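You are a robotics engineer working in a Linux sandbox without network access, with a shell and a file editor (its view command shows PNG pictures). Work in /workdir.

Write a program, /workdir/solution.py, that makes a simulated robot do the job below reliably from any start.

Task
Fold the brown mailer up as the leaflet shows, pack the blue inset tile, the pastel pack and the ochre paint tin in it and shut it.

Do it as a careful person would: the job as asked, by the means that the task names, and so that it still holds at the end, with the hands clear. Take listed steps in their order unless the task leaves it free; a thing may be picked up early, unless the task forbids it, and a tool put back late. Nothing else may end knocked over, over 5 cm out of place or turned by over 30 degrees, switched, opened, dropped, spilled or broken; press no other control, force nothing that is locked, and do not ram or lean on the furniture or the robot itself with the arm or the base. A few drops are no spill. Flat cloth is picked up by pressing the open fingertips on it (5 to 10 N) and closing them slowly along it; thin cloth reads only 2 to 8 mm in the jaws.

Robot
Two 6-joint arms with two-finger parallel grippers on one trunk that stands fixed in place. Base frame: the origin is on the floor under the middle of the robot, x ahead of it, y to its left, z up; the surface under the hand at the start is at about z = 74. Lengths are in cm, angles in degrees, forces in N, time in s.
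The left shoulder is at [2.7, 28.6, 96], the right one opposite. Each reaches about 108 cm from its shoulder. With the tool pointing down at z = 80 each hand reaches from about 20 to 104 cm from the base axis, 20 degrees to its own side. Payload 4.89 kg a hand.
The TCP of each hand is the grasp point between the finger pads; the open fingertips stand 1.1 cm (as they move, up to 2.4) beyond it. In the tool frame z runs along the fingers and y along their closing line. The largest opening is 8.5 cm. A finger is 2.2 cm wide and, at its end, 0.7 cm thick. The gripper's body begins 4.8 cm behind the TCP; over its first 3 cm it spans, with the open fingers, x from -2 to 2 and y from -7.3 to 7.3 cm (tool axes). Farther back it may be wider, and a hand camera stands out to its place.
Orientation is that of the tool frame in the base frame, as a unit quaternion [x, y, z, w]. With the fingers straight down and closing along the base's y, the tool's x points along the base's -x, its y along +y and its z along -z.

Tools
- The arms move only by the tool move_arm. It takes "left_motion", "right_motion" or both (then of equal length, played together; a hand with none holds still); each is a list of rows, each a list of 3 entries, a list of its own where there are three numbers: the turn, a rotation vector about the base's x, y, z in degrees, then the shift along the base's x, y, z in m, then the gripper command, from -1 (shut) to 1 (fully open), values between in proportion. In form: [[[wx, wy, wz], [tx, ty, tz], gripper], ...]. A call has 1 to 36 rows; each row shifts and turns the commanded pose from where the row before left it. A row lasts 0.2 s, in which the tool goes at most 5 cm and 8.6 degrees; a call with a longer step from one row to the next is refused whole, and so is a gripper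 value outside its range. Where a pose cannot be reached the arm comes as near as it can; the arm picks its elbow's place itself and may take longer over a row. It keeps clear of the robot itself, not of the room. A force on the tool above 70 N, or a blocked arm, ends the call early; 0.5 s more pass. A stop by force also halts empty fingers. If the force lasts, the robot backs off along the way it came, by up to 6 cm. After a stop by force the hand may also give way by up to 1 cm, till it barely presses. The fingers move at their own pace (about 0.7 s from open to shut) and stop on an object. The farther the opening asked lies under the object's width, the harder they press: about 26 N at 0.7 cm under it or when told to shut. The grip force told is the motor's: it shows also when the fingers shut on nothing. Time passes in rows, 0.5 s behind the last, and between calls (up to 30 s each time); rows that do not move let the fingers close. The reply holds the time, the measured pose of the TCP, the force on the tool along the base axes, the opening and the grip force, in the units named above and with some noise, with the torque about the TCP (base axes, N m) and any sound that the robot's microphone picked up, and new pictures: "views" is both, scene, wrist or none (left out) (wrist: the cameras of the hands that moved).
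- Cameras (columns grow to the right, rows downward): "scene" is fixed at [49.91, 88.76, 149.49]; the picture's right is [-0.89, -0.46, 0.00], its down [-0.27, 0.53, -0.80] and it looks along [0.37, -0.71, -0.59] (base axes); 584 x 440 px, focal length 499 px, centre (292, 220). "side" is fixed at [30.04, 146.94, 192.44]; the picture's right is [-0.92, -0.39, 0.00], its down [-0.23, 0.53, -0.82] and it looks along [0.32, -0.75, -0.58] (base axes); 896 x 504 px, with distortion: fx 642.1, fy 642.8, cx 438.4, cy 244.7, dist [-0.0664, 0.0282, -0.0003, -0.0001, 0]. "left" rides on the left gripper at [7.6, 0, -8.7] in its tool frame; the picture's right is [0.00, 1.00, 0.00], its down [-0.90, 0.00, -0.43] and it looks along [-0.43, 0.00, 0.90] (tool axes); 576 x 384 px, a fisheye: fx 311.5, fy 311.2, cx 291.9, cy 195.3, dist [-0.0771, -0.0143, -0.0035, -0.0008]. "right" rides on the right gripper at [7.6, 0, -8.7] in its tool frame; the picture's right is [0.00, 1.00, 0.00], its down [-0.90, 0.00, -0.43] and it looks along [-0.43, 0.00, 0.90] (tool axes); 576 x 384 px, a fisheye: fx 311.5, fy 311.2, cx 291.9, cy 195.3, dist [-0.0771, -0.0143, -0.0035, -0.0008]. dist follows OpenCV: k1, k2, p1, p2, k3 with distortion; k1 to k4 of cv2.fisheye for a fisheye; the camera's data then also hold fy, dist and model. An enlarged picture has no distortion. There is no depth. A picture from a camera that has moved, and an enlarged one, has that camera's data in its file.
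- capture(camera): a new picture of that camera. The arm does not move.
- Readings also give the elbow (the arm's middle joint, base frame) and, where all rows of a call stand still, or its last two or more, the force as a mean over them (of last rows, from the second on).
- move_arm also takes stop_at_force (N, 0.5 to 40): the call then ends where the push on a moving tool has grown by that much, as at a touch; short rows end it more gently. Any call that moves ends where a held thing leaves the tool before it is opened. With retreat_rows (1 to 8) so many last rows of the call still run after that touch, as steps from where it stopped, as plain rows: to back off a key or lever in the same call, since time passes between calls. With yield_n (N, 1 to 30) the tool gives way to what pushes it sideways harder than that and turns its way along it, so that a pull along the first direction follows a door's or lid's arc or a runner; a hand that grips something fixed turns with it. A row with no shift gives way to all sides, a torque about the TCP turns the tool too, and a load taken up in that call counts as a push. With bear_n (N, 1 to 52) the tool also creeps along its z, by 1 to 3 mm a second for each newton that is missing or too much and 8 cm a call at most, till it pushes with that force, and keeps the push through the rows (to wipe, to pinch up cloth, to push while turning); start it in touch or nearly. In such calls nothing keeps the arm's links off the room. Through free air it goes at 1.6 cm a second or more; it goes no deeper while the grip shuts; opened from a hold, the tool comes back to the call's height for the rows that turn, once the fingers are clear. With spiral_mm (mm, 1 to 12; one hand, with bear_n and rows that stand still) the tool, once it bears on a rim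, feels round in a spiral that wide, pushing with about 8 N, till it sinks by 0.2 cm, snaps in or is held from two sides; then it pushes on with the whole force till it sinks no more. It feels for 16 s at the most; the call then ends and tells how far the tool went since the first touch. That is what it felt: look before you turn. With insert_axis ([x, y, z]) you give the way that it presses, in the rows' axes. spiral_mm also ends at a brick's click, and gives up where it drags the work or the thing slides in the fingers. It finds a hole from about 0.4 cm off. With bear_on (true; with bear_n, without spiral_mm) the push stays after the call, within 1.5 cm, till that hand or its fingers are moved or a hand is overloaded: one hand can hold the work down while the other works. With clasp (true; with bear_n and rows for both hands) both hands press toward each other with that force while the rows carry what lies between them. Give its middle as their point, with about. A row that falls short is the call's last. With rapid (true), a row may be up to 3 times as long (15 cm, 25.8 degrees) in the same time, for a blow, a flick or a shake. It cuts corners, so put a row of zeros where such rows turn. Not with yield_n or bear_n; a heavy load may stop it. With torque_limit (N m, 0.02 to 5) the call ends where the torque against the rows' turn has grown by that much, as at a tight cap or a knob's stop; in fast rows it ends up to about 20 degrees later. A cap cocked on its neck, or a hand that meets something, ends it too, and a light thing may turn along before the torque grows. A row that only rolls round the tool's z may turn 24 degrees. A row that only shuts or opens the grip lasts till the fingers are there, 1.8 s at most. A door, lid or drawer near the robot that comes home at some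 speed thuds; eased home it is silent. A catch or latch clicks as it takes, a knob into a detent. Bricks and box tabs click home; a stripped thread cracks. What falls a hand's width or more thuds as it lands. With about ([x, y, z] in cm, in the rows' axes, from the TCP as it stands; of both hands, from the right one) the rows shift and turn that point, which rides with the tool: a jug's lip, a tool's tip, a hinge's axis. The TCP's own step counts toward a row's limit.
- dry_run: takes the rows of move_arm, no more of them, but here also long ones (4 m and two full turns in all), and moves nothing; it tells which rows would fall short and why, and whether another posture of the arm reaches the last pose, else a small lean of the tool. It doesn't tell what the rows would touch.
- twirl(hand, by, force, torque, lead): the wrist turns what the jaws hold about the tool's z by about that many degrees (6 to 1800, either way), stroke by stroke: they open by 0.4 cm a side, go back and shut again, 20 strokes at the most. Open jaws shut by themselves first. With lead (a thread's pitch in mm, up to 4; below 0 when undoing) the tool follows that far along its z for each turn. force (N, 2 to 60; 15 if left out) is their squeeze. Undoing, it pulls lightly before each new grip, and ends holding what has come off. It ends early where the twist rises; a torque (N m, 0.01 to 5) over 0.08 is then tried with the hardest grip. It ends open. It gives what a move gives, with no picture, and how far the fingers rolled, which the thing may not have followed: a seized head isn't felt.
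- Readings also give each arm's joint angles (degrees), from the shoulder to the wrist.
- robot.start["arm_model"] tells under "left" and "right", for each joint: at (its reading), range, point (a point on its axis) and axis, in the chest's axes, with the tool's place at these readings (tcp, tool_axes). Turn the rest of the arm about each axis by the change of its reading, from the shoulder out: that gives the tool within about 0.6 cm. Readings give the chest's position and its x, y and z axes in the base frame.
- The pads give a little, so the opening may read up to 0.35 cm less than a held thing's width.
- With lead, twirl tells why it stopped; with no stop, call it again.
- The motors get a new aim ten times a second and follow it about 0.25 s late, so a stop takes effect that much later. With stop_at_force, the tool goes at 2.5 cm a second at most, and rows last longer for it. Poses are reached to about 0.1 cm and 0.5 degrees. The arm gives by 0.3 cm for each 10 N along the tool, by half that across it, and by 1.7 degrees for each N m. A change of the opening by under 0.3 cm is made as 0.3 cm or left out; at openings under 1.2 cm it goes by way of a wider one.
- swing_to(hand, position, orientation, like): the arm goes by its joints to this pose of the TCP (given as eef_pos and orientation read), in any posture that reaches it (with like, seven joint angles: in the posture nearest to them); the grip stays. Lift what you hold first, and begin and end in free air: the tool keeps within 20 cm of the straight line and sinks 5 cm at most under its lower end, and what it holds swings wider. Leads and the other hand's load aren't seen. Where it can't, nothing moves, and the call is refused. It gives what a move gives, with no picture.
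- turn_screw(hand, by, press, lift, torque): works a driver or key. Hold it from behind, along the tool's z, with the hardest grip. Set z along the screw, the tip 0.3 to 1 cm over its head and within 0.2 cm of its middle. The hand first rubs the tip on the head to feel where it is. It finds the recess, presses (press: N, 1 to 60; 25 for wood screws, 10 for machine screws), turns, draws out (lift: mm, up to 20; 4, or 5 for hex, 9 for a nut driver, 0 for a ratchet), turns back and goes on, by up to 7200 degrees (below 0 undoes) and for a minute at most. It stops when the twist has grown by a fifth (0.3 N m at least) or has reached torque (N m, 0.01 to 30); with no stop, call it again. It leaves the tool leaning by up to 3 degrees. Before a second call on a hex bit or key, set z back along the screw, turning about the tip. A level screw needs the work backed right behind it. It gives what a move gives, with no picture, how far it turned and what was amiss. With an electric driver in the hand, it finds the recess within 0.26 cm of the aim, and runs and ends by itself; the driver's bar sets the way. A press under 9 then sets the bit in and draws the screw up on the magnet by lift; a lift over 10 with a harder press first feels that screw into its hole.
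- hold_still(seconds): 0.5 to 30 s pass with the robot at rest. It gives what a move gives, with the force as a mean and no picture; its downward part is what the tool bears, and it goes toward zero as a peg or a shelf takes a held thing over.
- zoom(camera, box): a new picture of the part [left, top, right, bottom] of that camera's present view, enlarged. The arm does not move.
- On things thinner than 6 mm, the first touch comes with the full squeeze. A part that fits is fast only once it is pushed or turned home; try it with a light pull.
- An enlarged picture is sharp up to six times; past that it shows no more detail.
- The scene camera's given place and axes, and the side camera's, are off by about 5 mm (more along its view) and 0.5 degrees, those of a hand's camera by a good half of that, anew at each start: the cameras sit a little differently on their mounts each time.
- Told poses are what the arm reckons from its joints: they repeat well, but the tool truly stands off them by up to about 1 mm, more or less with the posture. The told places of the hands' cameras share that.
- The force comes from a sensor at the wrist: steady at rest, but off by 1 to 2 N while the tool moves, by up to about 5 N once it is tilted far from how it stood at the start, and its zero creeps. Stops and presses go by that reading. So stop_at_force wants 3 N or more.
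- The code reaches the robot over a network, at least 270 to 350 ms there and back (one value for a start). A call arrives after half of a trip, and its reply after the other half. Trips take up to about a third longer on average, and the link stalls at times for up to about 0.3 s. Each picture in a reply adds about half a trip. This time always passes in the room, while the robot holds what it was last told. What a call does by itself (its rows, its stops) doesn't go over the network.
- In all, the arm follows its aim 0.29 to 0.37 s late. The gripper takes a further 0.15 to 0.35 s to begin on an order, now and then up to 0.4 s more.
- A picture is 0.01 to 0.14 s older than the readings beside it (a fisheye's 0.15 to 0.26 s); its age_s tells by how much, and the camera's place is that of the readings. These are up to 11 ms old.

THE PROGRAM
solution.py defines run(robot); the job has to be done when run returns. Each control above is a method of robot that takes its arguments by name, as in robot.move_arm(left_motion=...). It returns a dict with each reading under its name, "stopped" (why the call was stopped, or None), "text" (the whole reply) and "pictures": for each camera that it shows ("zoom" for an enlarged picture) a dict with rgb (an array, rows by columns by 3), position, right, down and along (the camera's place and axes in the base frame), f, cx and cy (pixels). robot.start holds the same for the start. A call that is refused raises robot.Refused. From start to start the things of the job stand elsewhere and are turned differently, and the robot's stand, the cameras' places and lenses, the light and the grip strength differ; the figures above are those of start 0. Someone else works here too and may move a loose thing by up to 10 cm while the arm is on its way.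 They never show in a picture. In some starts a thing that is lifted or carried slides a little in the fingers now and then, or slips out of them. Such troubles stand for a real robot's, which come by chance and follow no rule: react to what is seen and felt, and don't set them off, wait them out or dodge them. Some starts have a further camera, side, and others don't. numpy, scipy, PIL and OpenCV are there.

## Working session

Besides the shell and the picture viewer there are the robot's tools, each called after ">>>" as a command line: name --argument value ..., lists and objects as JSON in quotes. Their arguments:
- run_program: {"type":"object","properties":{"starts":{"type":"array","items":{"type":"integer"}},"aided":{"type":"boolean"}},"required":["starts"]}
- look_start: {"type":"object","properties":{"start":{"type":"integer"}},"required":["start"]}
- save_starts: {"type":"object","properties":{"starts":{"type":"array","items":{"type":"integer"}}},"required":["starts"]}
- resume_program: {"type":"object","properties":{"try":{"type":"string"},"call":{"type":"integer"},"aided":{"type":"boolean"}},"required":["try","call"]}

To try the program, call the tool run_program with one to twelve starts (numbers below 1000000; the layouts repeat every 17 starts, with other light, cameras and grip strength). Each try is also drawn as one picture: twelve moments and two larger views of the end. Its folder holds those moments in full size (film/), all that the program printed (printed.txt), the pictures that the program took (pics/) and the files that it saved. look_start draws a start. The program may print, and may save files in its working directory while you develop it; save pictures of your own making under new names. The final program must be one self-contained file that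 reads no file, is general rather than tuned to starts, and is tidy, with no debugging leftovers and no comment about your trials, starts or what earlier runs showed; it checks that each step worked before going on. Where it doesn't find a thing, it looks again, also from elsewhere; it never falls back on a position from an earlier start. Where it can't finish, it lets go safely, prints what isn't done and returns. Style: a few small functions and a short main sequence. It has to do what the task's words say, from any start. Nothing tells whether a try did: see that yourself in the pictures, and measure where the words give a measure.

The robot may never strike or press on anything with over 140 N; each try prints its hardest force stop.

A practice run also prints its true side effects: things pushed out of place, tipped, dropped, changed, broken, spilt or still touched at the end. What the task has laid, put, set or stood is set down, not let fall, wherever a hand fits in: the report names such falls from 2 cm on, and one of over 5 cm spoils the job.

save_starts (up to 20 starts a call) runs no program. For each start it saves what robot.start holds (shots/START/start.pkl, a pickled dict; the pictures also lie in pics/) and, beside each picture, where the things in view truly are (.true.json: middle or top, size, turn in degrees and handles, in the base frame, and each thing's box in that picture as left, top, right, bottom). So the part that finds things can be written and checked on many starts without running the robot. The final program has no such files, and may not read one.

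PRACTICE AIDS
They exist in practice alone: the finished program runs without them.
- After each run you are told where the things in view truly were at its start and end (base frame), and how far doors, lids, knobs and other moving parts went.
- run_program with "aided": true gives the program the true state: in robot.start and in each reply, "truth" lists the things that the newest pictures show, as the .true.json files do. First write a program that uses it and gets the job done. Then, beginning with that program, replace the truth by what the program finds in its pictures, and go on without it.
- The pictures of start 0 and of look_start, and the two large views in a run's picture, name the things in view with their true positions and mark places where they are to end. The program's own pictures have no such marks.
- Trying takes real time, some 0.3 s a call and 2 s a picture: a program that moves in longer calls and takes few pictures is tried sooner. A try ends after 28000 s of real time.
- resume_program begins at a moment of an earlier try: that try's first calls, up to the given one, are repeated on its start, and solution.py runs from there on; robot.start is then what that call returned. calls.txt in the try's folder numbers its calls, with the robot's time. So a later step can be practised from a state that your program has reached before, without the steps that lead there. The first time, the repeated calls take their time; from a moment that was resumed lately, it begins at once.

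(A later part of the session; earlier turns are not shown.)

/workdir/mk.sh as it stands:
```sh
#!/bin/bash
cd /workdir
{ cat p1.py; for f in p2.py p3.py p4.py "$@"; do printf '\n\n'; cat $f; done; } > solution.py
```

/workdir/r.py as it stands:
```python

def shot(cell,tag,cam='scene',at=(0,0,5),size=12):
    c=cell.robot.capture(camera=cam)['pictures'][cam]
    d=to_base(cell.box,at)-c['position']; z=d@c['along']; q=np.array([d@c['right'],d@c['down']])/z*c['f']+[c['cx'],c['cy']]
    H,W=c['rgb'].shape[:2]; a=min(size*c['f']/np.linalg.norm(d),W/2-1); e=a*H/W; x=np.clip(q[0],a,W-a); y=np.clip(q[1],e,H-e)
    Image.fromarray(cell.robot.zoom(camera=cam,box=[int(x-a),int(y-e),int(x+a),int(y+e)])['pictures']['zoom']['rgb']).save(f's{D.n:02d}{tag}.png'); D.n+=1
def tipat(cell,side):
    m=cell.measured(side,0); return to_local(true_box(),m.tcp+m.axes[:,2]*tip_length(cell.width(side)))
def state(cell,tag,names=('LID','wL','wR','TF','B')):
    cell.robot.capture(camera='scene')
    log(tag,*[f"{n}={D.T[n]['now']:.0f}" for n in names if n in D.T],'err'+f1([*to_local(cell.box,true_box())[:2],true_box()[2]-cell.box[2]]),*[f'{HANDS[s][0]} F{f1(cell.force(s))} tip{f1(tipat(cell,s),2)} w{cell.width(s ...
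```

>>> run_program --starts '[1,4,7,14]' --aided true

```text
start 1: the program ran to its end; ended at 831 s after 332 calls; force stops 0; side effects: order tile was dropped, not set down; order pastels was dropped, not set down; blue inset tile was let fall 8 cm into its place; pastel pack was let fall 7 cm into its place; picture: runs/063_start1/film.png
truly, at the start (base frame, cm): brown mailer middle [71.3, -2.1, 74.1], turned -100.0 degrees; blue inset tile middle [80.7, 33.3, 74.8], turned -80.0 degrees; brown mailer inside top [71.7, -2.1, 74.3], turned -100.0 degrees; pastel pack middle [71.0, -30.7, 74.8], turned -12.0 degrees; ochre paint tin middle [91.3, -25.0, 74.8], turned -102.0 degrees; brown mailer left front ear middle [64.1, 12.2, 74.1], turned to -0.0 degrees (shut 90.0, open 0.0); brown mailer left inner wall middle [74.7, 18.1, 74.1], turned to 0.0 degrees (shut 90.0, open 0.0); brown mailer left wall top middle [74.1, 14.7, 74.1], turned to 0.0 degrees (shut 90.0, open 0.0); brown mailer left outer wall middle [73.5, 11.2, 74.1], turned to 0.0 degrees (shut 90.0, open 0.0); brown mailer right inner wall middle [67.8, -22.2, 74.1], turned to 0.0 degrees (shut 90.0, open 0.0); brown mailer front wall middle [61.9, -0.5, 74.1], turned to 0.0 degrees (shut 90.0, open 0.0); brown mailer left back ear middle [82.7, 9.0, 74.1], turned to 0.0 degrees (shut 90.0, open 0.0); brown mailer right wall top middle [68.4, -18.8, 74.1], turned to 0.0 degrees (shut 90.0, open 0.0); brown mailer right outer wall middle [69.0, -15.4, 74.1], turned to 0.0 degrees (shut 90.0, open 0.0); brown mailer right front ear middle [59.8, -13.2, 74.1], turned to -0.0 degrees (shut 90.0, open 0.0); brown mailer right back ear middle [78.4, -16.3, 74.1], turned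 to 0.0 degrees (shut 90.0, open 0.0)
truly, at the end (base frame, cm): brown mailer middle [67.9, -4.3, 74.1], turned -91.0 degrees; blue inset tile middle [65.6, -1.2, 75.1], turned -88.0 degrees; brown mailer inside top [68.3, -4.3, 74.3], turned -91.0 degrees; pastel pack middle [68.3, -7.7, 75.1], turned 5.0 degrees; ochre paint tin middle [70.9, -1.3, 75.1], turned -117.0 degrees; brown mailer right wall top middle [67.8, -14.3, 80.5], turned to 88.8 degrees (shut 90.0, open 0.0); brown mailer left wall top middle [68.1, 5.7, 80.5], turned to 88.4 degrees (shut 90.0, open 0.0); brown mailer right outer wall middle [67.8, -14.6, 77.3], turned to 89.6 degrees (shut 90.0, open 0.0); brown mailer left outer wall middle [68.1, 6.1, 77.3], turned to 89.6 degrees (shut 90.0, open 0.0); brown mailer right front ear middle [64.2, -14.2, 77.2], turned to 89.6 degrees (shut 90.0, open 0.0); brown mailer left front ear middle [64.5, 5.8, 77.2], turned to 89.8 degrees (shut 90.0, open 0.0); brown mailer right inner wall middle [67.8, -13.9, 77.4], turned to 90.5 degrees (shut 90.0, open 0.0); brown mailer left inner wall middle [68.1, 5.4, 77.4], turned to 91.0 degrees (shut 90.0, open 0.0); brown mailer right lid wing middle [67.8, -13.4, 77.9], turned to 92.7 degrees (shut 90.0, open 0.0); brown mailer left lid wing middle [68.1, 4.8, 77.9], turned to 93.2 degrees (shut 90.0, open 0.0); brown mailer right back ear middle [71.3, -14.3, 77.1], turned to 89.6 degrees (shut 90.0, open 0.0)
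truly, parts that move: brown mailer left front ear turns from 90 (shut) to 0 (open) degrees: -0 at the start, -7.1 to 163.1 on the way, 89.8 at the end; brown mailer left inner wall turns from 90 (shut) to 0 (open) degrees: 0 at the start, 0 to 109.9 on the way, 91 at the end; brown mailer left wall top turns from 90 (shut) to 0 (open) degrees: 0 at the start, -0.2 to 99.3 on the way, 88.4 at the end; brown mailer left outer wall turns from 90 (shut) to 0 (open) degrees: 0 at the start, 0 to 90.4 on the way, 89.6 at the end; brown mailer right inner wall turns from 90 (shut) to 0 (open) degrees: 0 at the start, 0 to 109 on the way, 90.5 at the end; brown mailer front wall turns from 90 (shut) to 0 (open) degrees: 0 at the start, 0 to 138.3 on the way, 89.3 at the end; brown mailer left back ear turns from 90 (shut) to 0 (open) degrees: 0 at the start, -26.8 to 144.9 on the way, 89.6 at the end; brown mailer right wall top turns from 90 (shut) to 0 (open) degrees: 0 at the start, -0.1 to 99.5 on the way, 88.8 at the end

start 4: the program ran to its end; ended at 825 s after 358 calls; force stops 0; side effects: order tile was dropped, not set down; order pastels was dropped, not set down; blue inset tile was let fall 7 cm into its place; pastel pack was let fall 7 cm into its place; picture: runs/063_start4/film.png
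truly, at the start (base frame, cm): brown mailer middle [72.4, -5.1, 74.1], turned -118.0 degrees; blue inset tile middle [69.0, 34.3, 74.8], turned -54.0 degrees; brown mailer inside top [72.8, -5.3, 74.3], turned -118.0 degrees; pastel pack middle [74.9, -29.6, 74.8], turned 2.0 degrees; ochre paint tin middle [78.8, -36.8, 74.8], turned -93.0 degrees; brown mailer right inner wall middle [62.8, -23.1, 74.1], turned to 0.0 degrees (shut 90.0, open 0.0); brown mailer left front ear middle [70.2, 10.7, 74.1], turned to -0.0 degrees (shut 90.0, open 0.0); brown mailer right wall top middle [64.4, -20.1, 74.1], turned to 0.0 degrees (shut 90.0, open 0.0); brown mailer right outer wall middle [66.0, -17.0, 74.1], turned to 0.0 degrees (shut 90.0, open 0.0); brown mailer right front ear middle [58.0, -12.0, 74.1], turned to -0.0 degrees (shut 90.0, open 0.0); brown mailer front wall middle [64.0, -0.6, 74.1], turned to 0.0 degrees (shut 90.0, open 0.0); brown mailer left outer wall middle [78.8, 6.8, 74.1], turned to 0.0 degrees (shut 90.0, open 0.0); brown mailer left wall top middle [80.5, 9.9, 74.1], turned to 0.0 degrees (shut 90.0, open 0.0); brown mailer right back ear middle [74.6, -20.9, 74.1], turned to 0.0 degrees (shut 90.0, open 0.0); brown mailer left inner wall middle [82.1, 12.9, 74.1], turned to 0.0 degrees (shut 90.0, open 0.0); brown mailer right lid wing middle [83.8, -24.3, 74.1], turned to 0.0 degrees (shut 90.0, open 0.0)
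truly, at the end (base frame, cm): brown mailer middle [67.9, -4.5, 74.1], turned -90.0 degrees; blue inset tile middle [65.3, -1.4, 75.1], turned -5.0 degrees; brown mailer inside top [68.3, -4.5, 74.3], turned -90.0 degrees; pastel pack middle [67.5, -8.5, 75.1], turned 4.0 degrees; ochre paint tin middle [70.9, -1.3, 75.1], turned -112.0 degrees; brown mailer right wall top middle [68.0, -14.5, 80.4], turned to 91.9 degrees (shut 90.0, open 0.0); brown mailer left wall top middle [67.9, 5.5, 80.5], turned to 90.3 degrees (shut 90.0, open 0.0); brown mailer right outer wall middle [68.0, -14.8, 77.3], turned to 89.6 degrees (shut 90.0, open 0.0); brown mailer right front ear middle [64.4, -14.5, 77.2], turned to 89.6 degrees (shut 90.0, open 0.0); brown mailer left outer wall middle [67.9, 5.9, 77.3], turned to 89.6 degrees (shut 90.0, open 0.0); brown mailer right inner wall middle [68.0, -14.1, 77.3], turned to 87.5 degrees (shut 90.0, open 0.0); brown mailer left front ear middle [64.3, 5.5, 77.2], turned to 89.6 degrees (shut 90.0, open 0.0); brown mailer right lid wing middle [68.0, -13.5, 77.9], turned to 93.4 degrees (shut 90.0, open 0.0); brown mailer left inner wall middle [67.9, 5.2, 77.3], turned to 89.0 degrees (shut 90.0, open 0.0); brown mailer right back ear middle [71.4, -14.5, 77.1], turned to 89.6 degrees (shut 90.0, open 0.0); brown mailer left lid wing middle [67.9, 4.5, 77.9], turned to 94.3 degrees (shut 90.0, open 0.0)
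truly, parts that move: brown mailer right inner wall turns from 90 (shut) to 0 (open) degrees: 0 at the start, 0 to 110.3 on the way, 87.5 at the end; brown mailer left front ear turns from 90 (shut) to 0 (open) degrees: -0 at the start, -9.8 to 164.5 on the way, 89.6 at the end; brown mailer right wall top turns from 90 (shut) to 0 (open) degrees: 0 at the start, -0.2 to 99.5 on the way, 91.9 at the end; brown mailer right outer wall turns from 90 (shut) to 0 (open) degrees: 0 at the start, 0 to 90.4 on the way, 89.6 at the end; brown mailer right front ear turns from 90 (shut) to 0 (open) degrees: -0 at the start, -9.8 to 156.7 on the way, 89.6 at the end; brown mailer front wall turns from 90 (shut) to 0 (open) degrees: 0 at the start, 0 to 139.6 on the way, 89.3 at the end; brown mailer left outer wall turns from 90 (shut) to 0 (open) degrees: 0 at the start, 0 to 90.4 on the way, 89.6 at the end; brown mailer left wall top turns from 90 (shut) to 0 (open) degrees: 0 at the start, -0.2 to 99 on the way, 90.3 at the end

start 7: the program ran to its end; ended at 903 s after 386 calls; force stops 0; side effects: order tile was dropped, not set down; order pastels was dropped, not set down; blue inset tile was let fall 7 cm into its place; pastel pack was let fall 8 cm into its place; picture: runs/063_start7/film.png
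truly, at the start (base frame, cm): brown mailer middle [73.2, -5.9, 74.1], turned -109.0 degrees; blue inset tile middle [75.3, 31.8, 74.8], turned -60.0 degrees; brown mailer inside top [73.5, -6.0, 74.3], turned -109.0 degrees; pastel pack middle [74.8, -36.9, 74.8], turned -2.0 degrees; ochre paint tin middle [94.2, -31.0, 74.8], turned -105.0 degrees; brown mailer right inner wall middle [66.4, -25.2, 74.1], turned to 0.0 degrees (shut 90.0, open 0.0); brown mailer right wall top middle [67.6, -21.9, 74.1], turned to 0.0 degrees (shut 90.0, open 0.0); brown mailer right outer wall middle [68.7, -18.6, 74.1], turned to 0.0 degrees (shut 90.0, open 0.0); brown mailer right back ear middle [77.8, -21.1, 74.1], turned to 0.0 degrees (shut 90.0, open 0.0); brown mailer right front ear middle [60.0, -14.9, 74.1], turned to -0.0 degrees (shut 90.0, open 0.0); brown mailer right lid wing middle [87.4, -23.1, 74.1], turned to 0.0 degrees (shut 90.0, open 0.0); brown mailer left front ear middle [68.5, 9.3, 74.1], turned to -0.0 degrees (shut 90.0, open 0.0); brown mailer back wall middle [82.2, -9.1, 74.1], turned to -0.0 degrees (shut 90.0, open 0.0); brown mailer front wall middle [64.2, -2.8, 74.1], turned to 0.0 degrees (shut 90.0, open 0.0); brown mailer lid middle [91.1, -12.1, 74.1], turned to -0.0 degrees (shut 90.0, open 0.0); brown mailer left wall top middle [78.8, 10.1, 74.1], turned to 0.0 degrees (shut 90.0, open 0.0)
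truly, at the end (base frame, cm): brown mailer middle [68.8, -2.3, 74.1], turned -92.0 degrees; blue inset tile middle [66.8, 1.0, 75.1], turned -94.0 degrees; brown mailer inside top [69.2, -2.4, 74.3], turned -92.0 degrees; pastel pack middle [68.7, -7.3, 75.1], turned -3.0 degrees; ochre paint tin middle [71.7, -0.6, 75.1], turned -117.0 degrees; brown mailer right wall top middle [68.5, -12.4, 80.4], turned to 91.9 degrees (shut 90.0, open 0.0); brown mailer left wall top middle [69.1, 7.7, 80.5], turned to 88.8 degrees (shut 90.0, open 0.0); brown mailer right outer wall middle [68.5, -12.7, 77.3], turned to 89.6 degrees (shut 90.0, open 0.0); brown mailer right front ear middle [65.0, -12.3, 77.2], turned to 89.6 degrees (shut 90.0, open 0.0); brown mailer left outer wall middle [69.1, 8.0, 77.3], turned to 89.6 degrees (shut 90.0, open 0.0); brown mailer left front ear middle [65.5, 7.8, 77.2], turned to 89.7 degrees (shut 90.0, open 0.0); brown mailer right inner wall middle [68.5, -12.0, 77.3], turned to 87.4 degrees (shut 90.0, open 0.0); brown mailer right lid wing middle [68.5, -11.4, 77.9], turned to 93.9 degrees (shut 90.0, open 0.0); brown mailer left inner wall middle [69.0, 7.3, 77.4], turned to 90.6 degrees (shut 90.0, open 0.0); brown mailer left lid wing middle [69.0, 6.8, 77.9], turned to 92.1 degrees (shut 90.0, open 0.0); brown mailer right back ear middle [72.0, -12.4, 77.1], turned to 89.6 degrees (shut 90.0, open 0.0)
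truly, parts that move: brown mailer right inner wall turns from 90 (shut) to 0 (open) degrees: 0 at the start, 0 to 109.4 on the way, 87.4 at the end; brown mailer right wall top turns from 90 (shut) to 0 (open) degrees: 0 at the start, -0.2 to 99.5 on the way, 91.9 at the end; brown mailer right outer wall turns from 90 (shut) to 0 (open) degrees: 0 at the start, 0 to 90.4 on the way, 89.6 at the end; brown mailer right back ear turns from 90 (shut) to 0 (open) degrees: 0 at the start, -48.2 to 151 on the way, 89.6 at the end; brown mailer right front ear turns from 90 (shut) to 0 (open) degrees: -0 at the start, -7.4 to 157.7 on the way, 89.6 at the end; brown mailer right lid wing turns from 90 (shut) to 0 (open) degrees: 0 at the start, -29.4 to 158.2 on the way, 93.9 at the end; brown mailer left front ear turns from 90 (shut) to 0 (open) degrees: -0 at the start, -7.4 to 162.2 on the way, 89.7 at the end; brown mailer back wall turns from 90 (shut) to 0 (open) degrees: -0 at the start, -0 to 151.9 on the way, 91.1 at the end

start 14: the program ran to its end; ended at 851 s after 354 calls; force stops 0; side effects: order tile was dropped, not set down; order pastels was dropped, not set down; blue inset tile was let fall 8 cm into its place; pastel pack was let fall 6 cm into its place; picture: runs/063_start14/film.png
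truly, at the start (base frame, cm): brown mailer middle [72.1, -1.6, 74.1], turned -109.0 degrees; blue inset tile middle [83.0, 36.2, 74.8], turned -112.0 degrees; brown mailer inside top [72.5, -1.7, 74.3], turned -109.0 degrees; pastel pack middle [72.7, -36.7, 74.8], turned -14.0 degrees; ochre paint tin middle [95.0, -31.3, 74.8], turned -79.0 degrees; brown mailer right inner wall middle [65.3, -20.9, 74.1], turned to 0.0 degrees (shut 90.0, open 0.0); brown mailer right wall top middle [66.4, -17.6, 74.1], turned to 0.0 degrees (shut 90.0, open 0.0); brown mailer right outer wall middle [67.6, -14.4, 74.1], turned to 0.0 degrees (shut 90.0, open 0.0); brown mailer left front ear middle [67.5, 13.6, 74.1], turned to -0.0 degrees (shut 90.0, open 0.0); brown mailer right back ear middle [76.7, -16.9, 74.1], turned to 0.0 degrees (shut 90.0, open 0.0); brown mailer front wall middle [63.1, 1.5, 74.1], turned to 0.0 degrees (shut 90.0, open 0.0); brown mailer right front ear middle [58.9, -10.6, 74.1], turned to -0.0 degrees (shut 90.0, open 0.0); brown mailer right lid wing middle [86.2, -18.8, 74.1], turned to 0.0 degrees (shut 90.0, open 0.0); brown mailer left outer wall middle [76.6, 11.1, 74.1], turned to 0.0 degrees (shut 90.0, open 0.0); brown mailer left wall top middle [77.7, 14.4, 74.1], turned to 0.0 degrees (shut 90.0, open 0.0); brown mailer left inner wall middle [78.9, 17.6, 74.1], turned to 0.0 degrees (shut 90.0, open 0.0)
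truly, at the end (base frame, cm): brown mailer middle [67.6, -4.8, 74.1], turned -90.0 degrees; blue inset tile middle [65.0, -1.7, 75.1], turned -86.0 degrees; brown mailer inside top [68.0, -4.8, 74.3], turned -90.0 degrees; pastel pack middle [67.5, -9.0, 75.1], turned 0.0 degrees; ochre paint tin middle [70.6, -1.8, 75.1], turned 87.0 degrees; brown mailer right wall top middle [67.5, -14.8, 80.4], turned to 91.3 degrees (shut 90.0, open 0.0); brown mailer left wall top middle [67.6, 5.3, 80.4], turned to 91.8 degrees (shut 90.0, open 0.0); brown mailer right outer wall middle [67.5, -15.1, 77.3], turned to 89.6 degrees (shut 90.0, open 0.0); brown mailer right front ear middle [63.9, -14.8, 77.2], turned to 89.6 degrees (shut 90.0, open 0.0); brown mailer left outer wall middle [67.6, 5.6, 77.3], turned to 89.6 degrees (shut 90.0, open 0.0); brown mailer left front ear middle [64.1, 5.3, 77.2], turned to 89.7 degrees (shut 90.0, open 0.0); brown mailer right inner wall middle [67.5, -14.4, 77.3], turned to 88.1 degrees (shut 90.0, open 0.0); brown mailer right lid wing middle [67.5, -13.8, 77.9], turned to 93.9 degrees (shut 90.0, open 0.0); brown mailer left inner wall middle [67.6, 4.9, 77.3], turned to 87.6 degrees (shut 90.0, open 0.0); brown mailer left lid wing middle [67.6, 4.3, 77.9], turned to 93.7 degrees (shut 90.0, open 0.0); brown mailer right back ear middle [71.0, -14.8, 77.1], turned to 89.6 degrees (shut 90.0, open 0.0)
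truly, parts that move: brown mailer right inner wall turns from 90 (shut) to 0 (open) degrees: 0 at the start, 0 to 110.4 on the way, 88.1 at the end; brown mailer right wall top turns from 90 (shut) to 0 (open) degrees: 0 at the start, -0.2 to 99.2 on the way, 91.3 at the end; brown mailer right outer wall turns from 90 (shut) to 0 (open) degrees: 0 at the start, 0 to 90.4 on the way, 89.6 at the end; brown mailer left front ear turns from 90 (shut) to 0 (open) degrees: -0 at the start, -9 to 160.9 on the way, 89.7 at the end; brown mailer right back ear turns from 90 (shut) to 0 (open) degrees: 0 at the start, -47.5 to 149.1 on the way, 89.6 at the end; brown mailer front wall turns from 90 (shut) to 0 (open) degrees: 0 at the start, 0 to 139.2 on the way, 89.3 at the end; brown mailer right front ear turns from 90 (shut) to 0 (open) degrees: -0 at the start, -9 to 156.7 on the way, 89.6 at the end; brown mailer right lid wing turns from 90 (shut) to 0 (open) degrees: 0 at the start, -29.5 to 158 on the way, 93.9 at the end
```

```bash
cd /workdir; for d in runs/063_*; do echo == $d; sed -n '/DROP/,$p' $d/log.txt | grep  'DROP\|slide\|->\|FAIL\|!\|set_down' | grep -v 'as much as' | cut -c1-170 | head -48; done
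```

```text
== runs/063_start1
DROP ochre paint tin v 5.7 [-0.7 -5.7 1.1] tilt0 yaw-117.0
197 slide ochre paint tin thinks [-0.6 -5.9] true [-0.7 -5.7 1.1] tilt0 yaw-117.0 box [67.9 -4.2 -1]
   -> [2.9 3.1 1.1] tilt0 yaw-117.0 box [67.9 -4.2 -1]
DROP blue inset tile v 5.2 [-2.4 6.8 1.1] tilt0 yaw-88.0
225 slide blue inset tile thinks [-2.5 6.9] true [-2.4 6.8 1.1] tilt0 yaw-88.0 box [67.9 -4.1 -1]
   -> [-2.5 3 1.1] tilt0 yaw-88.0 box [67.9 -4.1 -1]
DROP pastel pack v 7.3 [-0.1 -7.3 1.1] tilt0 yaw-1.0
253 slide pastel pack thinks [-0 -7.4] true [-0.1 -7.3 1.1] tilt0 yaw-1.0 box [67.9 -4.1 -1]
   -> [0.5 -3.4 1.1] tilt0 yaw5.0 box [67.9 -4.1 -1]
== runs/063_start14
DROP ochre paint tin v 8.9 [-0.2 -5 1.1] tilt180 yaw87.0
204 slide ochre paint tin thinks [-0.2 -5.1] true [-0.2 -5 1.1] tilt180 yaw87.0 box [67.6 -4.4 0]
   -> [3.1 3 1.1] tilt180 yaw87.0 box [67.6 -4.4 0]
DROP blue inset tile v 5.1 [-2.2 6.7 1.1] tilt0 yaw-86.0
232 slide blue inset tile thinks [-2.2 6.8] true [-2.2 6.7 1.1] tilt0 yaw-86.0 box [67.6 -4.3 0]
   -> [-2.6 3 1.1] tilt0 yaw-86.0 box [67.6 -4.3 0]
DROP pastel pack v 8.0 [-0.2 -7.2 2.4] tilt90 yaw0.0
275 slide pastel pack thinks [-0 -7.3] true [-0.2 -7.2 2.4] tilt90 yaw0.0 box [67.6 -4.3 0]
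   -> [-0.1 -4.3 1.1] tilt180 yaw0.0 box [67.6 -4.3 0]
== runs/063_start4
DROP ochre paint tin v 7.4 [-0.5 -7 1.1] tilt0 yaw-112.0
208 slide ochre paint tin thinks [-0.4 -7.2] true [-0.5 -7 1.1] tilt0 yaw-112.0 box [67.9 -4.3 0]
   -> [2.9 3.2 1.1] tilt0 yaw-112.0 box [67.9 -4.3 0]
DROP blue inset tile v 9.0 [-2.9 5 1.1] tilt180 yaw-5.0
236 slide blue inset tile thinks [-2.9 5] true [-2.9 5 1.1] tilt180 yaw-5.0 box [67.9 -4.3 0]
   -> [-2.6 3.1 1.1] tilt180 yaw-5.0 box [67.9 -4.3 0]
DROP pastel pack v 7.8 [-0.3 -7 2.4] tilt90 yaw3.0
279 slide pastel pack thinks [-0.2 -7.1] true [-0.3 -7 2.4] tilt90 yaw3.0 box [67.9 -4.3 0]
   -> [-0.5 -4 1.1] tilt180 yaw3.0 box [68 -4.3 0]
== runs/063_start7
DROP ochre paint tin v 8.8 [2.2 -28 0.8] tilt0 yaw-111.0
234 set_downR  err[-0.1 -0 0.2] tinin[3 3.1 1.1]e[-0.1 0]
DROP blue inset tile v 5.7 [-0.7 6.6 2] tilt16 yaw-86.0
259 slide blue inset tile thinks [-0.7 7.4] true [-0.7 6.6 2] tilt16 yaw-86.0 box [67.9 -4.2 -1]
   -> [-2.1 3.4 1.1] tilt0 yaw-94.0 box [67.9 -4.2 -1]
DROP pastel pack v 5.8 [-0.1 -5.7 1.1] tilt0 yaw-1.0
287 slide pastel pack thinks [-0 -5.8] true [-0.1 -5.7 1.1] tilt0 yaw-1.0 box [67.9 -4.2 -1]
   -> [-0.1 -5.5 1.1] tilt0 yaw-1.0 box [68.3 -2.8 -1]
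297 slide pastel pack thinks [-0 -5.6] true [-0.1 -5.5 1.1] tilt0 yaw-1.0 box [68.3 -2.8 -1]
   -> [-0 -5.2 1.1] tilt0 yaw-3.0 box [68.6 -2.4 -1]
307 slide pastel pack thinks [0.2 -5.2] true [-0 -5.2 1.1] tilt0 yaw-3.0 box [68.6 -2.4 -1]
   -> [-0 -4.9 1.1] tilt0 yaw-3.0 box [68.8 -2.1 -1]
```

```bash
cd /workdir && sed -i 's/^DROP=.*/DROP=(10.6,12.8)/' t3.py && ./mk.sh dev.py r.py t3.py
```

```text
(no output)
```

>>> run_program --starts '[10,2,5,15]' --aided true

```text
start 10: the program ran to its end; ended at 926 s after 393 calls; force stops 0; side effects: none; picture: runs/064_start10/film.png
truly, at the start (base frame, cm): brown mailer middle [69.8, -6.6, 74.1], turned -85.0 degrees; blue inset tile middle [67.7, 30.1, 74.8], turned -88.0 degrees; brown mailer inside top [70.2, -6.6, 74.3], turned -85.0 degrees; pastel pack middle [71.6, -40.9, 74.8], turned -16.0 degrees; ochre paint tin middle [91.8, -38.0, 74.8], turned -88.0 degrees; brown mailer left inner wall middle [67.9, 13.7, 74.1], turned to 0.0 degrees (shut 90.0, open 0.0); brown mailer left front ear middle [59.2, 5.3, 74.1], turned to -0.0 degrees (shut 90.0, open 0.0); brown mailer left wall top middle [68.2, 10.3, 74.1], turned to 0.0 degrees (shut 90.0, open 0.0); brown mailer left outer wall middle [68.5, 6.8, 74.1], turned to 0.0 degrees (shut 90.0, open 0.0); brown mailer right inner wall middle [71.6, -27.0, 74.1], turned to 0.0 degrees (shut 90.0, open 0.0); brown mailer left back ear middle [78.0, 7.0, 74.1], turned to 0.0 degrees (shut 90.0, open 0.0); brown mailer right wall top middle [71.3, -23.6, 74.1], turned to 0.0 degrees (shut 90.0, open 0.0); brown mailer right front ear middle [61.5, -20.3, 74.1], turned to -0.0 degrees (shut 90.0, open 0.0); brown mailer front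 wall middle [60.3, -7.5, 74.1], turned to 0.0 degrees (shut 90.0, open 0.0); brown mailer right outer wall middle [71.0, -20.1, 74.1], turned to 0.0 degrees (shut 90.0, open 0.0); brown mailer right back ear middle [80.3, -18.6, 74.1], turned to 0.0 degrees (shut 90.0, open 0.0)
truly, at the end (base frame, cm): brown mailer middle [67.5, -4.5, 74.1], turned -90.0 degrees; brown mailer inside top [67.9, -4.5, 74.3], turned -90.0 degrees; pastel pack middle [67.8, -8.0, 75.1], turned -1.0 degrees; ochre paint tin middle [70.6, -1.6, 75.1], turned 89.0 degrees; brown mailer right wall top middle [67.4, -14.5, 80.5], turned to 89.1 degrees (shut 90.0, open 0.0); brown mailer left wall top middle [67.6, 5.5, 80.5], turned to 85.8 degrees (shut 90.0, open 0.0); brown mailer right outer wall middle [67.4, -14.9, 77.3], turned to 89.6 degrees (shut 90.0, open 0.0); brown mailer left outer wall middle [67.6, 5.8, 77.3], turned to 89.6 degrees (shut 90.0, open 0.0); brown mailer right front ear middle [63.8, -14.5, 77.2], turned to 89.6 degrees (shut 90.0, open 0.0); brown mailer left front ear middle [64.0, 5.5, 77.2], turned to 89.6 degrees (shut 90.0, open 0.0); brown mailer right inner wall middle [67.4, -14.1, 77.4], turned to 90.3 degrees (shut 90.0, open 0.0); brown mailer left inner wall middle [67.6, 5.1, 77.4], turned to 93.6 degrees (shut 90.0, open 0.0); brown mailer right lid wing middle [67.4, -13.5, 77.9], turned to 94.2 degrees (shut 90.0, open 0.0); brown mailer left lid wing middle [67.6, 4.6, 77.9], turned to 92.7 degrees (shut 90.0, open 0.0); brown mailer right back ear middle [70.9, -14.5, 77.1], turned to 89.6 degrees (shut 90.0, open 0.0); brown mailer left back ear middle [71.0, 5.5, 77.1], turned to 89.6 degrees (shut 90.0, open 0.0)
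truly, parts that move: brown mailer left inner wall turns from 90 (shut) to 0 (open) degrees: 0 at the start, 0 to 109.4 on the way, 93.6 at the end; brown mailer left front ear turns from 90 (shut) to 0 (open) degrees: -0 at the start, -1 to 155.7 on the way, 89.6 at the end; brown mailer left wall top turns from 90 (shut) to 0 (open) degrees: 0 at the start, -0.1 to 99.4 on the way, 85.8 at the end; brown mailer left outer wall turns from 90 (shut) to 0 (open) degrees: 0 at the start, 0 to 90.4 on the way, 89.6 at the end; brown mailer right inner wall turns from 90 (shut) to 0 (open) degrees: 0 at the start, 0 to 109.6 on the way, 90.3 at the end; brown mailer left back ear turns from 90 (shut) to 0 (open) degrees: 0 at the start, -29.8 to 150.5 on the way, 89.6 at the end; brown mailer right wall top turns from 90 (shut) to 0 (open) degrees: 0 at the start, -0.2 to 99.3 on the way, 89.1 at the end; brown mailer right front ear turns from 90 (shut) to 0 (open) degrees: -0 at the start, -1 to 161 on the way, 89.6 at the end

start 2: the program ran to its end; ended at 349 s after 140 calls; force stops 0; side effects: none; picture: runs/064_start2/film.png
truly, at the start (base frame, cm): brown mailer middle [72.3, -1.5, 74.1], turned -114.0 degrees; blue inset tile middle [65.0, 21.6, 74.8], turned -93.0 degrees; brown mailer inside top [72.6, -1.6, 74.3], turned -114.0 degrees; pastel pack middle [73.8, -38.6, 74.8], turned -32.0 degrees; ochre paint tin middle [83.9, -31.4, 74.8], turned -53.0 degrees; brown mailer front wall middle [63.6, 2.4, 74.1], turned to 0.0 degrees (shut 90.0, open 0.0); brown mailer left front ear middle [68.9, 14.1, 74.1], turned to -0.0 degrees (shut 90.0, open 0.0); brown mailer right inner wall middle [64.0, -20.1, 74.1], turned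 to 0.0 degrees (shut 90.0, open 0.0); brown mailer right front ear middle [58.5, -9.4, 74.1], turned to -0.0 degrees (shut 90.0, open 0.0); brown mailer right wall top middle [65.4, -17.0, 74.1], turned to 0.0 degrees (shut 90.0, open 0.0); brown mailer left outer wall middle [77.8, 10.9, 74.1], turned to 0.0 degrees (shut 90.0, open 0.0); brown mailer left wall top middle [79.2, 14.0, 74.1], turned to 0.0 degrees (shut 90.0, open 0.0); brown mailer right outer wall middle [66.8, -13.8, 74.1], turned to 0.0 degrees (shut 90.0, open 0.0); brown mailer right back ear middle [75.7, -17.1, 74.1], turned to 0.0 degrees (shut 90.0, open 0.0); brown mailer left inner wall middle [80.6, 17.2, 74.1], turned to 0.0 degrees (shut 90.0, open 0.0); brown mailer right lid wing middle [85.0, -19.8, 74.1], turned to 0.0 degrees (shut 90.0, open 0.0)
truly, at the end (base frame, cm): brown mailer middle [67.6, -4.3, 74.1], turned -91.0 degrees; blue inset tile middle [72.7, 38.8, 74.8], turned -93.0 degrees; brown mailer inside top [68.0, -4.3, 74.3], turned -91.0 degrees; pastel pack middle [73.8, -38.6, 74.8], turned -32.0 degrees; ochre paint tin middle [83.9, -31.4, 74.8], turned -53.0 degrees; brown mailer tuck flap middle [75.6, -4.4, 95.7], turned to -0.0 degrees (shut 90.0, open 0.0); brown mailer lid middle [74.9, -4.4, 86.7], turned to -0.3 degrees (shut 90.0, open 0.0); brown mailer right lid wing middle [74.7, -15.9, 86.8], turned to 1.2 degrees (shut 90.0, open 0.0); brown mailer left lid wing middle [75.5, 7.1, 86.8], turned to -12.1 degrees (shut 90.0, open 0.0); brown mailer right front ear middle [63.5, -14.1, 77.6], turned to 92.4 degrees (shut 90.0, open 0.0); brown mailer front wall middle [60.7, -4.2, 77.2], turned to 81.4 degrees (shut 90.0, open 0.0); brown mailer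 right back ear middle [71.2, -14.4, 77.4], turned to 88.0 degrees (shut 90.0, open 0.0); brown mailer back wall middle [74.2, -4.4, 77.3], turned to 86.1 degrees (shut 90.0, open 0.0); brown mailer left front ear middle [63.7, 5.8, 77.6], turned to 90.1 degrees (shut 90.0, open 0.0); brown mailer right outer wall middle [67.5, -17.8, 74.2], turned to 0.4 degrees (shut 90.0, open 0.0); brown mailer left back ear middle [71.5, 6.0, 77.4], turned to 83.9 degrees (shut 90.0, open 0.0)
truly, parts that move: brown mailer front wall turns from 90 (shut) to 0 (open) degrees: 0 at the start, 0 to 138.7 on the way, 81.4 at the end; brown mailer left front ear turns from 90 (shut) to 0 (open) degrees: -0 at the start, -8 to 163.2 on the way, 90.1 at the end; brown mailer right inner wall turns from 90 (shut) to 0 (open) degrees: 0 at the start, 0 to 0.2 on the way, 0.1 at the end; brown mailer right front ear turns from 90 (shut) to 0 (open) degrees: -0 at the start, -8 to 157.5 on the way, 92.4 at the end; brown mailer right wall top turns from 90 (shut) to 0 (open) degrees: 0 at the start, -0.2 to 0.9 on the way, 0.7 at the end; brown mailer left outer wall turns from 90 (shut) to 0 (open) degrees: 0 at the start, 0 to 1.6 on the way, 0.2 at the end; brown mailer left wall top turns from 90 (shut) to 0 (open) degrees: 0 at the start, -0.2 to 0 on the way, -0 at the end; brown mailer right outer wall turns from 90 (shut) to 0 (open) degrees: 0 at the start, 0 to 1.4 on the way, 0.4 at the end
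Stopped, because the left wall's tabs did not click. Not done: fold the mailer up, pack the items, shut the mailer.

start 5: the program ran to its end; ended at 911 s after 379 calls; force stops 0; side effects: none; picture: runs/064_start5/film.png
truly, at the start (base frame, cm): brown mailer middle [74.0, -2.3, 74.1], turned -93.0 degrees; blue inset tile middle [86.7, 24.6, 74.8], turned -54.0 degrees; brown mailer inside top [74.4, -2.3, 74.3], turned -93.0 degrees; pastel pack middle [68.5, -33.8, 74.8], turned -32.0 degrees; ochre paint tin middle [86.0, -23.9, 74.8], turned -82.0 degrees; brown mailer left front ear middle [65.3, 11.1, 74.1], turned to -0.0 degrees (shut 90.0, open 0.0); brown mailer left inner wall middle [75.1, 18.1, 74.1], turned to 0.0 degrees (shut 90.0, open 0.0); brown mailer left wall top middle [74.9, 14.7, 74.1], turned to 0.0 degrees (shut 90.0, open 0.0); brown mailer left outer wall middle [74.7, 11.2, 74.1], turned to 0.0 degrees (shut 90.0, open 0.0); brown mailer right front ear middle [63.9, -14.6, 74.1], turned to -0.0 degrees (shut 90.0, open 0.0); brown mailer right inner wall middle [72.9, -22.7, 74.1], turned to 0.0 degrees (shut 90.0, open 0.0); brown mailer right wall top middle [73.1, -19.3, 74.1], turned to 0.0 degrees (shut 90.0, open 0.0); brown mailer front wall middle [64.5, -1.8, 74.1], turned to 0.0 degrees (shut 90.0, open 0.0); brown mailer right outer wall middle [73.3, -15.8, 74.1], turned to 0.0 degrees (shut 90.0, open 0.0); brown mailer left back ear middle [84.1, 10.0, 74.1], turned to 0.0 degrees (shut 90.0, open 0.0); brown mailer right back ear middle [82.7, -15.6, 74.1], turned to 0.0 degrees (shut 90.0, open 0.0)
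truly, at the end (base frame, cm): brown mailer middle [67.3, -4.6, 74.1], turned -90.0 degrees; blue inset tile middle [64.7, -1.7, 75.1], turned 1.0 degrees; brown mailer inside top [67.7, -4.6, 74.3], turned -90.0 degrees; pastel pack middle [67.6, -7.9, 75.1], turned 0.0 degrees; ochre paint tin middle [70.2, -1.8, 75.1], turned 82.0 degrees; brown mailer right wall top middle [67.3, -14.7, 80.4], turned to 91.8 degrees (shut 90.0, open 0.0); brown mailer left wall top middle [67.2, 5.4, 80.5], turned to 88.4 degrees (shut 90.0, open 0.0); brown mailer right outer wall middle [67.3, -15.0, 77.3], turned to 89.6 degrees (shut 90.0, open 0.0); brown mailer right front ear middle [63.8, -14.7, 77.2], turned to 89.6 degrees (shut 90.0, open 0.0); brown mailer left outer wall middle [67.2, 5.7, 77.3], turned to 89.6 degrees (shut 90.0, open 0.0); brown mailer right inner wall middle [67.3, -14.3, 77.3], turned to 87.6 degrees (shut 90.0, open 0.0); brown mailer left front ear middle [63.6, 5.3, 77.2], turned to 89.6 degrees (shut 90.0, open 0.0); brown mailer right lid wing middle [67.3, -13.7, 77.9], turned to 94.3 degrees (shut 90.0, open 0.0); brown mailer left inner wall middle [67.2, 5.0, 77.4], turned to 90.9 degrees (shut 90.0, open 0.0); brown mailer right back ear middle [70.8, -14.6, 77.1], turned to 89.6 degrees (shut 90.0, open 0.0); brown mailer left lid wing middle [67.2, 4.4, 77.9], turned to 93.8 degrees (shut 90.0, open 0.0)
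truly, parts that move: brown mailer left front ear turns from 90 (shut) to 0 (open) degrees: -0 at the start, -6.5 to 160.2 on the way, 89.6 at the end; brown mailer left inner wall turns from 90 (shut) to 0 (open) degrees: 0 at the start, 0 to 108.8 on the way, 90.9 at the end; brown mailer left wall top turns from 90 (shut) to 0 (open) degrees: 0 at the start, -0.2 to 99 on the way, 88.4 at the end; brown mailer left outer wall turns from 90 (shut) to 0 (open) degrees: 0 at the start, 0 to 90.4 on the way, 89.6 at the end; brown mailer right front ear turns from 90 (shut) to 0 (open) degrees: -0 at the start, -6.5 to 159.2 on the way, 89.6 at the end; brown mailer right inner wall turns from 90 (shut) to 0 (open) degrees: 0 at the start, 0 to 111 on the way, 87.6 at the end; brown mailer right wall top turns from 90 (shut) to 0 (open) degrees: 0 at the start, -0.2 to 99.4 on the way, 91.8 at the end; brown mailer front wall turns from 90 (shut) to 0 (open) degrees: 0 at the start, 0 to 138 on the way, 89.3 at the end

start 15: the program ran to its end; ended at 1023 s after 438 calls; force stops 0; side effects: none; picture: runs/064_start15/film.png
truly, at the start (base frame, cm): brown mailer middle [74.0, 4.0, 74.1], turned -71.0 degrees; blue inset tile middle [77.4, 29.0, 74.8], turned -66.0 degrees; brown mailer inside top [74.4, 4.1, 74.3], turned -71.0 degrees; pastel pack middle [70.3, -33.3, 74.8], turned 11.0 degrees; ochre paint tin middle [73.9, -24.4, 74.8], turned -124.0 degrees; brown mailer right inner wall middle [80.7, -15.3, 74.1], turned to 0.0 degrees (shut 90.0, open 0.0); brown mailer right front ear middle [69.4, -11.3, 74.1], turned to -0.0 degrees (shut 90.0, open 0.0); brown mailer left inner wall middle [67.3, 23.3, 74.1], turned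 to 0.0 degrees (shut 90.0, open 0.0); brown mailer left wall top middle [68.5, 20.0, 74.1], turned to 0.0 degrees (shut 90.0, open 0.0); brown mailer right wall top middle [79.6, -12.1, 74.1], turned to 0.0 degrees (shut 90.0, open 0.0); brown mailer left outer wall middle [69.6, 16.7, 74.1], turned to 0.0 degrees (shut 90.0, open 0.0); brown mailer left back ear middle [78.7, 19.2, 74.1], turned to 0.0 degrees (shut 90.0, open 0.0); brown mailer left front ear middle [60.9, 13.0, 74.1], turned to -0.0 degrees (shut 90.0, open 0.0); brown mailer right outer wall middle [78.5, -8.8, 74.1], turned to 0.0 degrees (shut 90.0, open 0.0); brown mailer left lid wing middle [88.3, 21.2, 74.1], turned to 0.0 degrees (shut 90.0, open 0.0); brown mailer back wall middle [83.1, 7.1, 74.1], turned to -0.0 degrees (shut 90.0, open 0.0)
truly, at the end (base frame, cm): brown mailer middle [67.8, -4.6, 74.1], turned -88.0 degrees; blue inset tile middle [65.0, -1.6, 75.1], turned 91.0 degrees; brown mailer inside top [68.2, -4.5, 74.3], turned -88.0 degrees; pastel pack middle [68.2, -8.1, 75.1], turned 2.0 degrees; ochre paint tin middle [70.8, -1.5, 75.1], turned 142.0 degrees; brown mailer right wall top middle [68.1, -14.6, 80.4], turned to 91.1 degrees (shut 90.0, open 0.0); brown mailer left wall top middle [67.5, 5.5, 80.5], turned to 88.4 degrees (shut 90.0, open 0.0); brown mailer right outer wall middle [68.1, -14.9, 77.3], turned to 89.6 degrees (shut 90.0, open 0.0); brown mailer right front ear middle [64.5, -14.7, 77.2], turned to 89.6 degrees (shut 90.0, open 0.0); brown mailer left outer wall middle [67.5, 5.8, 77.3], turned to 89.6 degrees (shut 90.0, open 0.0); brown mailer right inner wall middle [68.0, -14.2, 77.3], turned to 88.2 degrees (shut 90.0, open 0.0); brown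 mailer left front ear middle [63.9, 5.3, 77.2], turned to 89.7 degrees (shut 90.0, open 0.0); brown mailer right lid wing middle [68.0, -13.6, 77.9], turned to 93.6 degrees (shut 90.0, open 0.0); brown mailer left inner wall middle [67.5, 5.1, 77.4], turned to 91.0 degrees (shut 90.0, open 0.0); brown mailer right back ear middle [71.5, -14.5, 77.1], turned to 89.6 degrees (shut 90.0, open 0.0); brown mailer left lid wing middle [67.5, 4.5, 77.9], turned to 94.0 degrees (shut 90.0, open 0.0)
truly, parts that move: brown mailer right inner wall turns from 90 (shut) to 0 (open) degrees: 0 at the start, 0 to 109.5 on the way, 88.2 at the end; brown mailer right front ear turns from 90 (shut) to 0 (open) degrees: -0 at the start, -2.8 to 158.1 on the way, 89.6 at the end; brown mailer left inner wall turns from 90 (shut) to 0 (open) degrees: 0 at the start, 0 to 109.2 on the way, 91 at the end; brown mailer left wall top turns from 90 (shut) to 0 (open) degrees: 0 at the start, -0.2 to 99.3 on the way, 88.4 at the end; brown mailer right wall top turns from 90 (shut) to 0 (open) degrees: 0 at the start, -0.2 to 99.4 on the way, 91.1 at the end; brown mailer left outer wall turns from 90 (shut) to 0 (open) degrees: 0 at the start, 0 to 90.4 on the way, 89.6 at the end; brown mailer left back ear turns from 90 (shut) to 0 (open) degrees: 0 at the start, -25.6 to 146.1 on the way, 89.6 at the end; brown mailer left front ear turns from 90 (shut) to 0 (open) degrees: -0 at the start, -2.8 to 159.4 on the way, 89.7 at the end
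```

```bash
cd /workdir && for d in runs/064_*; do echo == $d; sed -n '/DROP/,$p' $d/log.txt | grep  'DROP\|slide\|->\|FAIL\|!\|set_down' | grep -v 'as much as' | cut -c1-170 | head -48; done
```

```text
== runs/064_start10
DROP ochre paint tin v 11.6 [-0.2 -20.7 0.8] tilt180 yaw99.0
165 slide ochre paint tin thinks [-0.3 -20.7] true [-0.2 -20.7 0.8] tilt180 yaw99.0 box [67.4 -4.2 0]
   -> [5 -20.1 0.8] tilt180 yaw102.0 box [67.4 -4.2 0]
176 slide ochre paint tin thinks [4.9 -20.1] true [5 -20.1 0.8] tilt180 yaw102.0 box [67.4 -4.2 0]
   -> [4.9 -25.2 0.8] tilt180 yaw102.0 box [67.4 -4.2 0]
199 set_downR  err[-0 -0 0.5] tinin[3.1 2.9 1.1]e[-0.1 -0.1]
DROP blue inset tile v 12.1 [-0.1 12.1 2.5] tilt90 yaw7.0
239 slide blue inset tile thinks [-0.4 12.1] true [-0.1 12.1 2.5] tilt90 yaw7.0 box [67.4 -4.2 0]
   -> [-0.2 15.2 0.8] tilt180 yaw95.0 box [67.4 -4.2 0]
249 slide blue inset tile thinks [-0.3 15.1] true [-0.2 15.2 0.8] tilt180 yaw95.0 box [67.4 -4.2 0]
   -> [-0.1 25 0.8] tilt180 yaw95.0 box [67.4 -4.2 0]
272 set_downL  err[-0.1 -0.1 0.5] tilein[-2.6 3.1 1.1]e[-0.1 -0]
DROP pastel pack v 12.7 [0 -12.9 0.8] tilt0 yaw-2.0
297 slide pastel pack thinks [-0 -12.9] true [0 -12.9 0.8] tilt0 yaw-2.0 box [67.4 -4.2 0]
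   -> [-0.1 -25.2 0.8] tilt0 yaw-2.0 box [67.4 -4.2 0]
320 set_downR  err[0 -0 0.5] packin[0.4 -3.5 1.1]e[0 -0.1]
== runs/064_start15
DROP ochre paint tin v 12.3 [1.6 -18.3 0.8] tilt180 yaw155.0
224 slide ochre paint tin thinks [1.6 -18.2] true [1.6 -18.3 0.8] tilt180 yaw155.0 box [67.7 -4.1 2]
   -> [1.5 -25.2 0.8] tilt180 yaw155.0 box [67.7 -4.1 2]
247 set_downR  err[-0 0.1 0.5] tinin[3.1 2.9 1.1]e[-0.1 0]
DROP blue inset tile v 12.4 [0.3 12.6 2.5] tilt90 yaw1.0
287 slide blue inset tile thinks [0.2 12.5] true [0.3 12.6 2.5] tilt90 yaw1.0 box [67.7 -4.2 2]
   -> [0.4 15.7 0.8] tilt180 yaw91.0 box [67.7 -4.2 2]
297 slide blue inset tile thinks [0.4 15.6] true [0.4 15.7 0.8] tilt180 yaw91.0 box [67.7 -4.2 2]
   -> [0.5 25.3 0.8] tilt180 yaw91.0 box [67.7 -4.2 2]
320 set_downL  err[-0 0 0.2] tilein[-2.7 3.1 1.1]e[-0.1 0.1]
DROP pastel pack v 10.8 [-0 -15.5 0.8] tilt180 yaw3.0
342 slide pastel pack thinks [-0.1 -15.5] true [-0 -15.5 0.8] tilt180 yaw3.0 box [67.7 -4.2 2]
   -> [-0.1 -25.1 0.8] tilt180 yaw3.0 box [67.7 -4.2 2]
365 set_downR  tL=90 err[0 0 0.2] packin[0.3 -3.5 1.1]e[-0.1 -0.1]
== runs/064_start2
== runs/064_start5
DROP ochre paint tin v 11.8 [-0.4 -19.1 0.8] tilt180 yaw92.0
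210 slide ochre paint tin thinks [-0.3 -19.1] true [-0.4 -19.1 0.8] tilt180 yaw92.0 box [67.2 -4.4 1]
   -> [-0.4 -25.1 0.8] tilt180 yaw92.0 box [67.2 -4.4 1]
233 set_downR  err[0.1 0 0.6] tinin[2.9 2.7 1.1]e[-0.1 -0.2]
    !246 stopped in row 2 (left hand): the held thing left the tool; the commanded pose is now the measured one
DROP blue inset tile v 12.8 [19.1 38.2 0.8] tilt0 yaw-54.0
269 set_downL  err[-0.1 0 0.6] tilein[-2.5 2.9 1.1]e[-0.1 -0.1]
    !283 stopped in row 7 (right hand): the held thing left the tool; the commanded pose is now the measured one
DROP pastel pack v 12.3 [0.1 -33.4 0.8] tilt0 yaw-22.0
305 set_downR  err[0 0 0.6] packin[0.2 -3.3 1.1]e[-0.1 0.1]
    !323 stopped in row 18 (left hand): the held thing left the tool; the commanded pose is now the measured one
```

```bash
cd /workdir; cut -c1-220 runs/064_start2/log.txt; sed -n '125,165p' runs/064_start2/calls.txt | cut -c1-160; ls runs/064_start2/pics | tail -8
```

```text
9 survey  err[0.1 -0 0.1] tin[83.9 -31.4]e[0 0.1] pack[73.8 -38.6]e[0.1 0.1] tile[65 21.6]e[0.1 -0.1]
    !19 stopped in row 6 (left hand): the force on the tool changed by as much as was asked; the commanded pose now li
21 set_downL  err[0.1 -0 0.1] tile[72.7 38.8]e[-0.1 0]
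26 drag  err[-1.5 -1.7 10.1]
29 look_again  err[0.1 0 0.2]
34 drag  err[-1.8 -1.7 10.2]
37 look_again  err[0.1 -0 0.1]
42 drag  err[-0.3 -0.6 3.1]
45 look_again  err[0.1 -0.1 0]
45 place_blank  err[0.1 -0.1 0]
57 raise_lid_part felt1.8 B=20 err[0.2 -0.2 0]
64 fold_back_wall felt8.8 B=92 LID=2 eBR=-28 wR=2 err[0.2 -0.2 0]
72 fold_front_wall felt8.3 F=81 eBL=-28 err[0.3 -0.2 1]
80 fold_earR felt1.3 B=83 eBR=88 err[0.4 -0.3 1]
87 fold_earR felt0.8 F=75 eFR=93 err[0.4 -0.3 1]
91 hold_front_wall  F=90 err[0.1 -0.4 0]
99 fold_earL felt1.1 eBL=84 err[0.1 -0.4 0]
106 fold_earL felt0.6 eFL=96 err[0.1 -0.4 0]
108 follow_boxL  err[-0.1 -0.1 -0.1]
116 turn_wingL  B=90 LID=-0 wL=-12 err[-0.1 -0.1 -0.1]
124 raise_sideL  B=87 err[0.1 0 -0.1]
FAIL roll_sideL the left wall's tabs did not click
137 roll_sideL  eFL=90 err[0.1 0 -0.1]
box [67.5 -4.3 -0.9] mounts [0.06 -0.19 0.07 0.29 -0.11 0.17] [0.18 -0.07 -0.16 -0.11 -0.11 -0.22] t 348.4
125 318.4 s move_arm
126 321.2 s move_arm
127 322.9 s move_arm
128 324.8 s move_arm
129 326.6 s move_arm
130 327.8 s move_arm
131 329.6 s move_arm
132 331.0 s move_arm
133 332.8 s move_arm
134 334.2 s move_arm
135 336.8 s move_arm
136 338.7 s hold_still
137 339.9 s move_arm
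138 341.9 s move_arm
139 345.6 s move_arm
140 348.4 s move_arm
046_right.json
046_right.png
055_left.json
055_left.png
056_right.json
056_right.png
138_left.json
138_left.png
```

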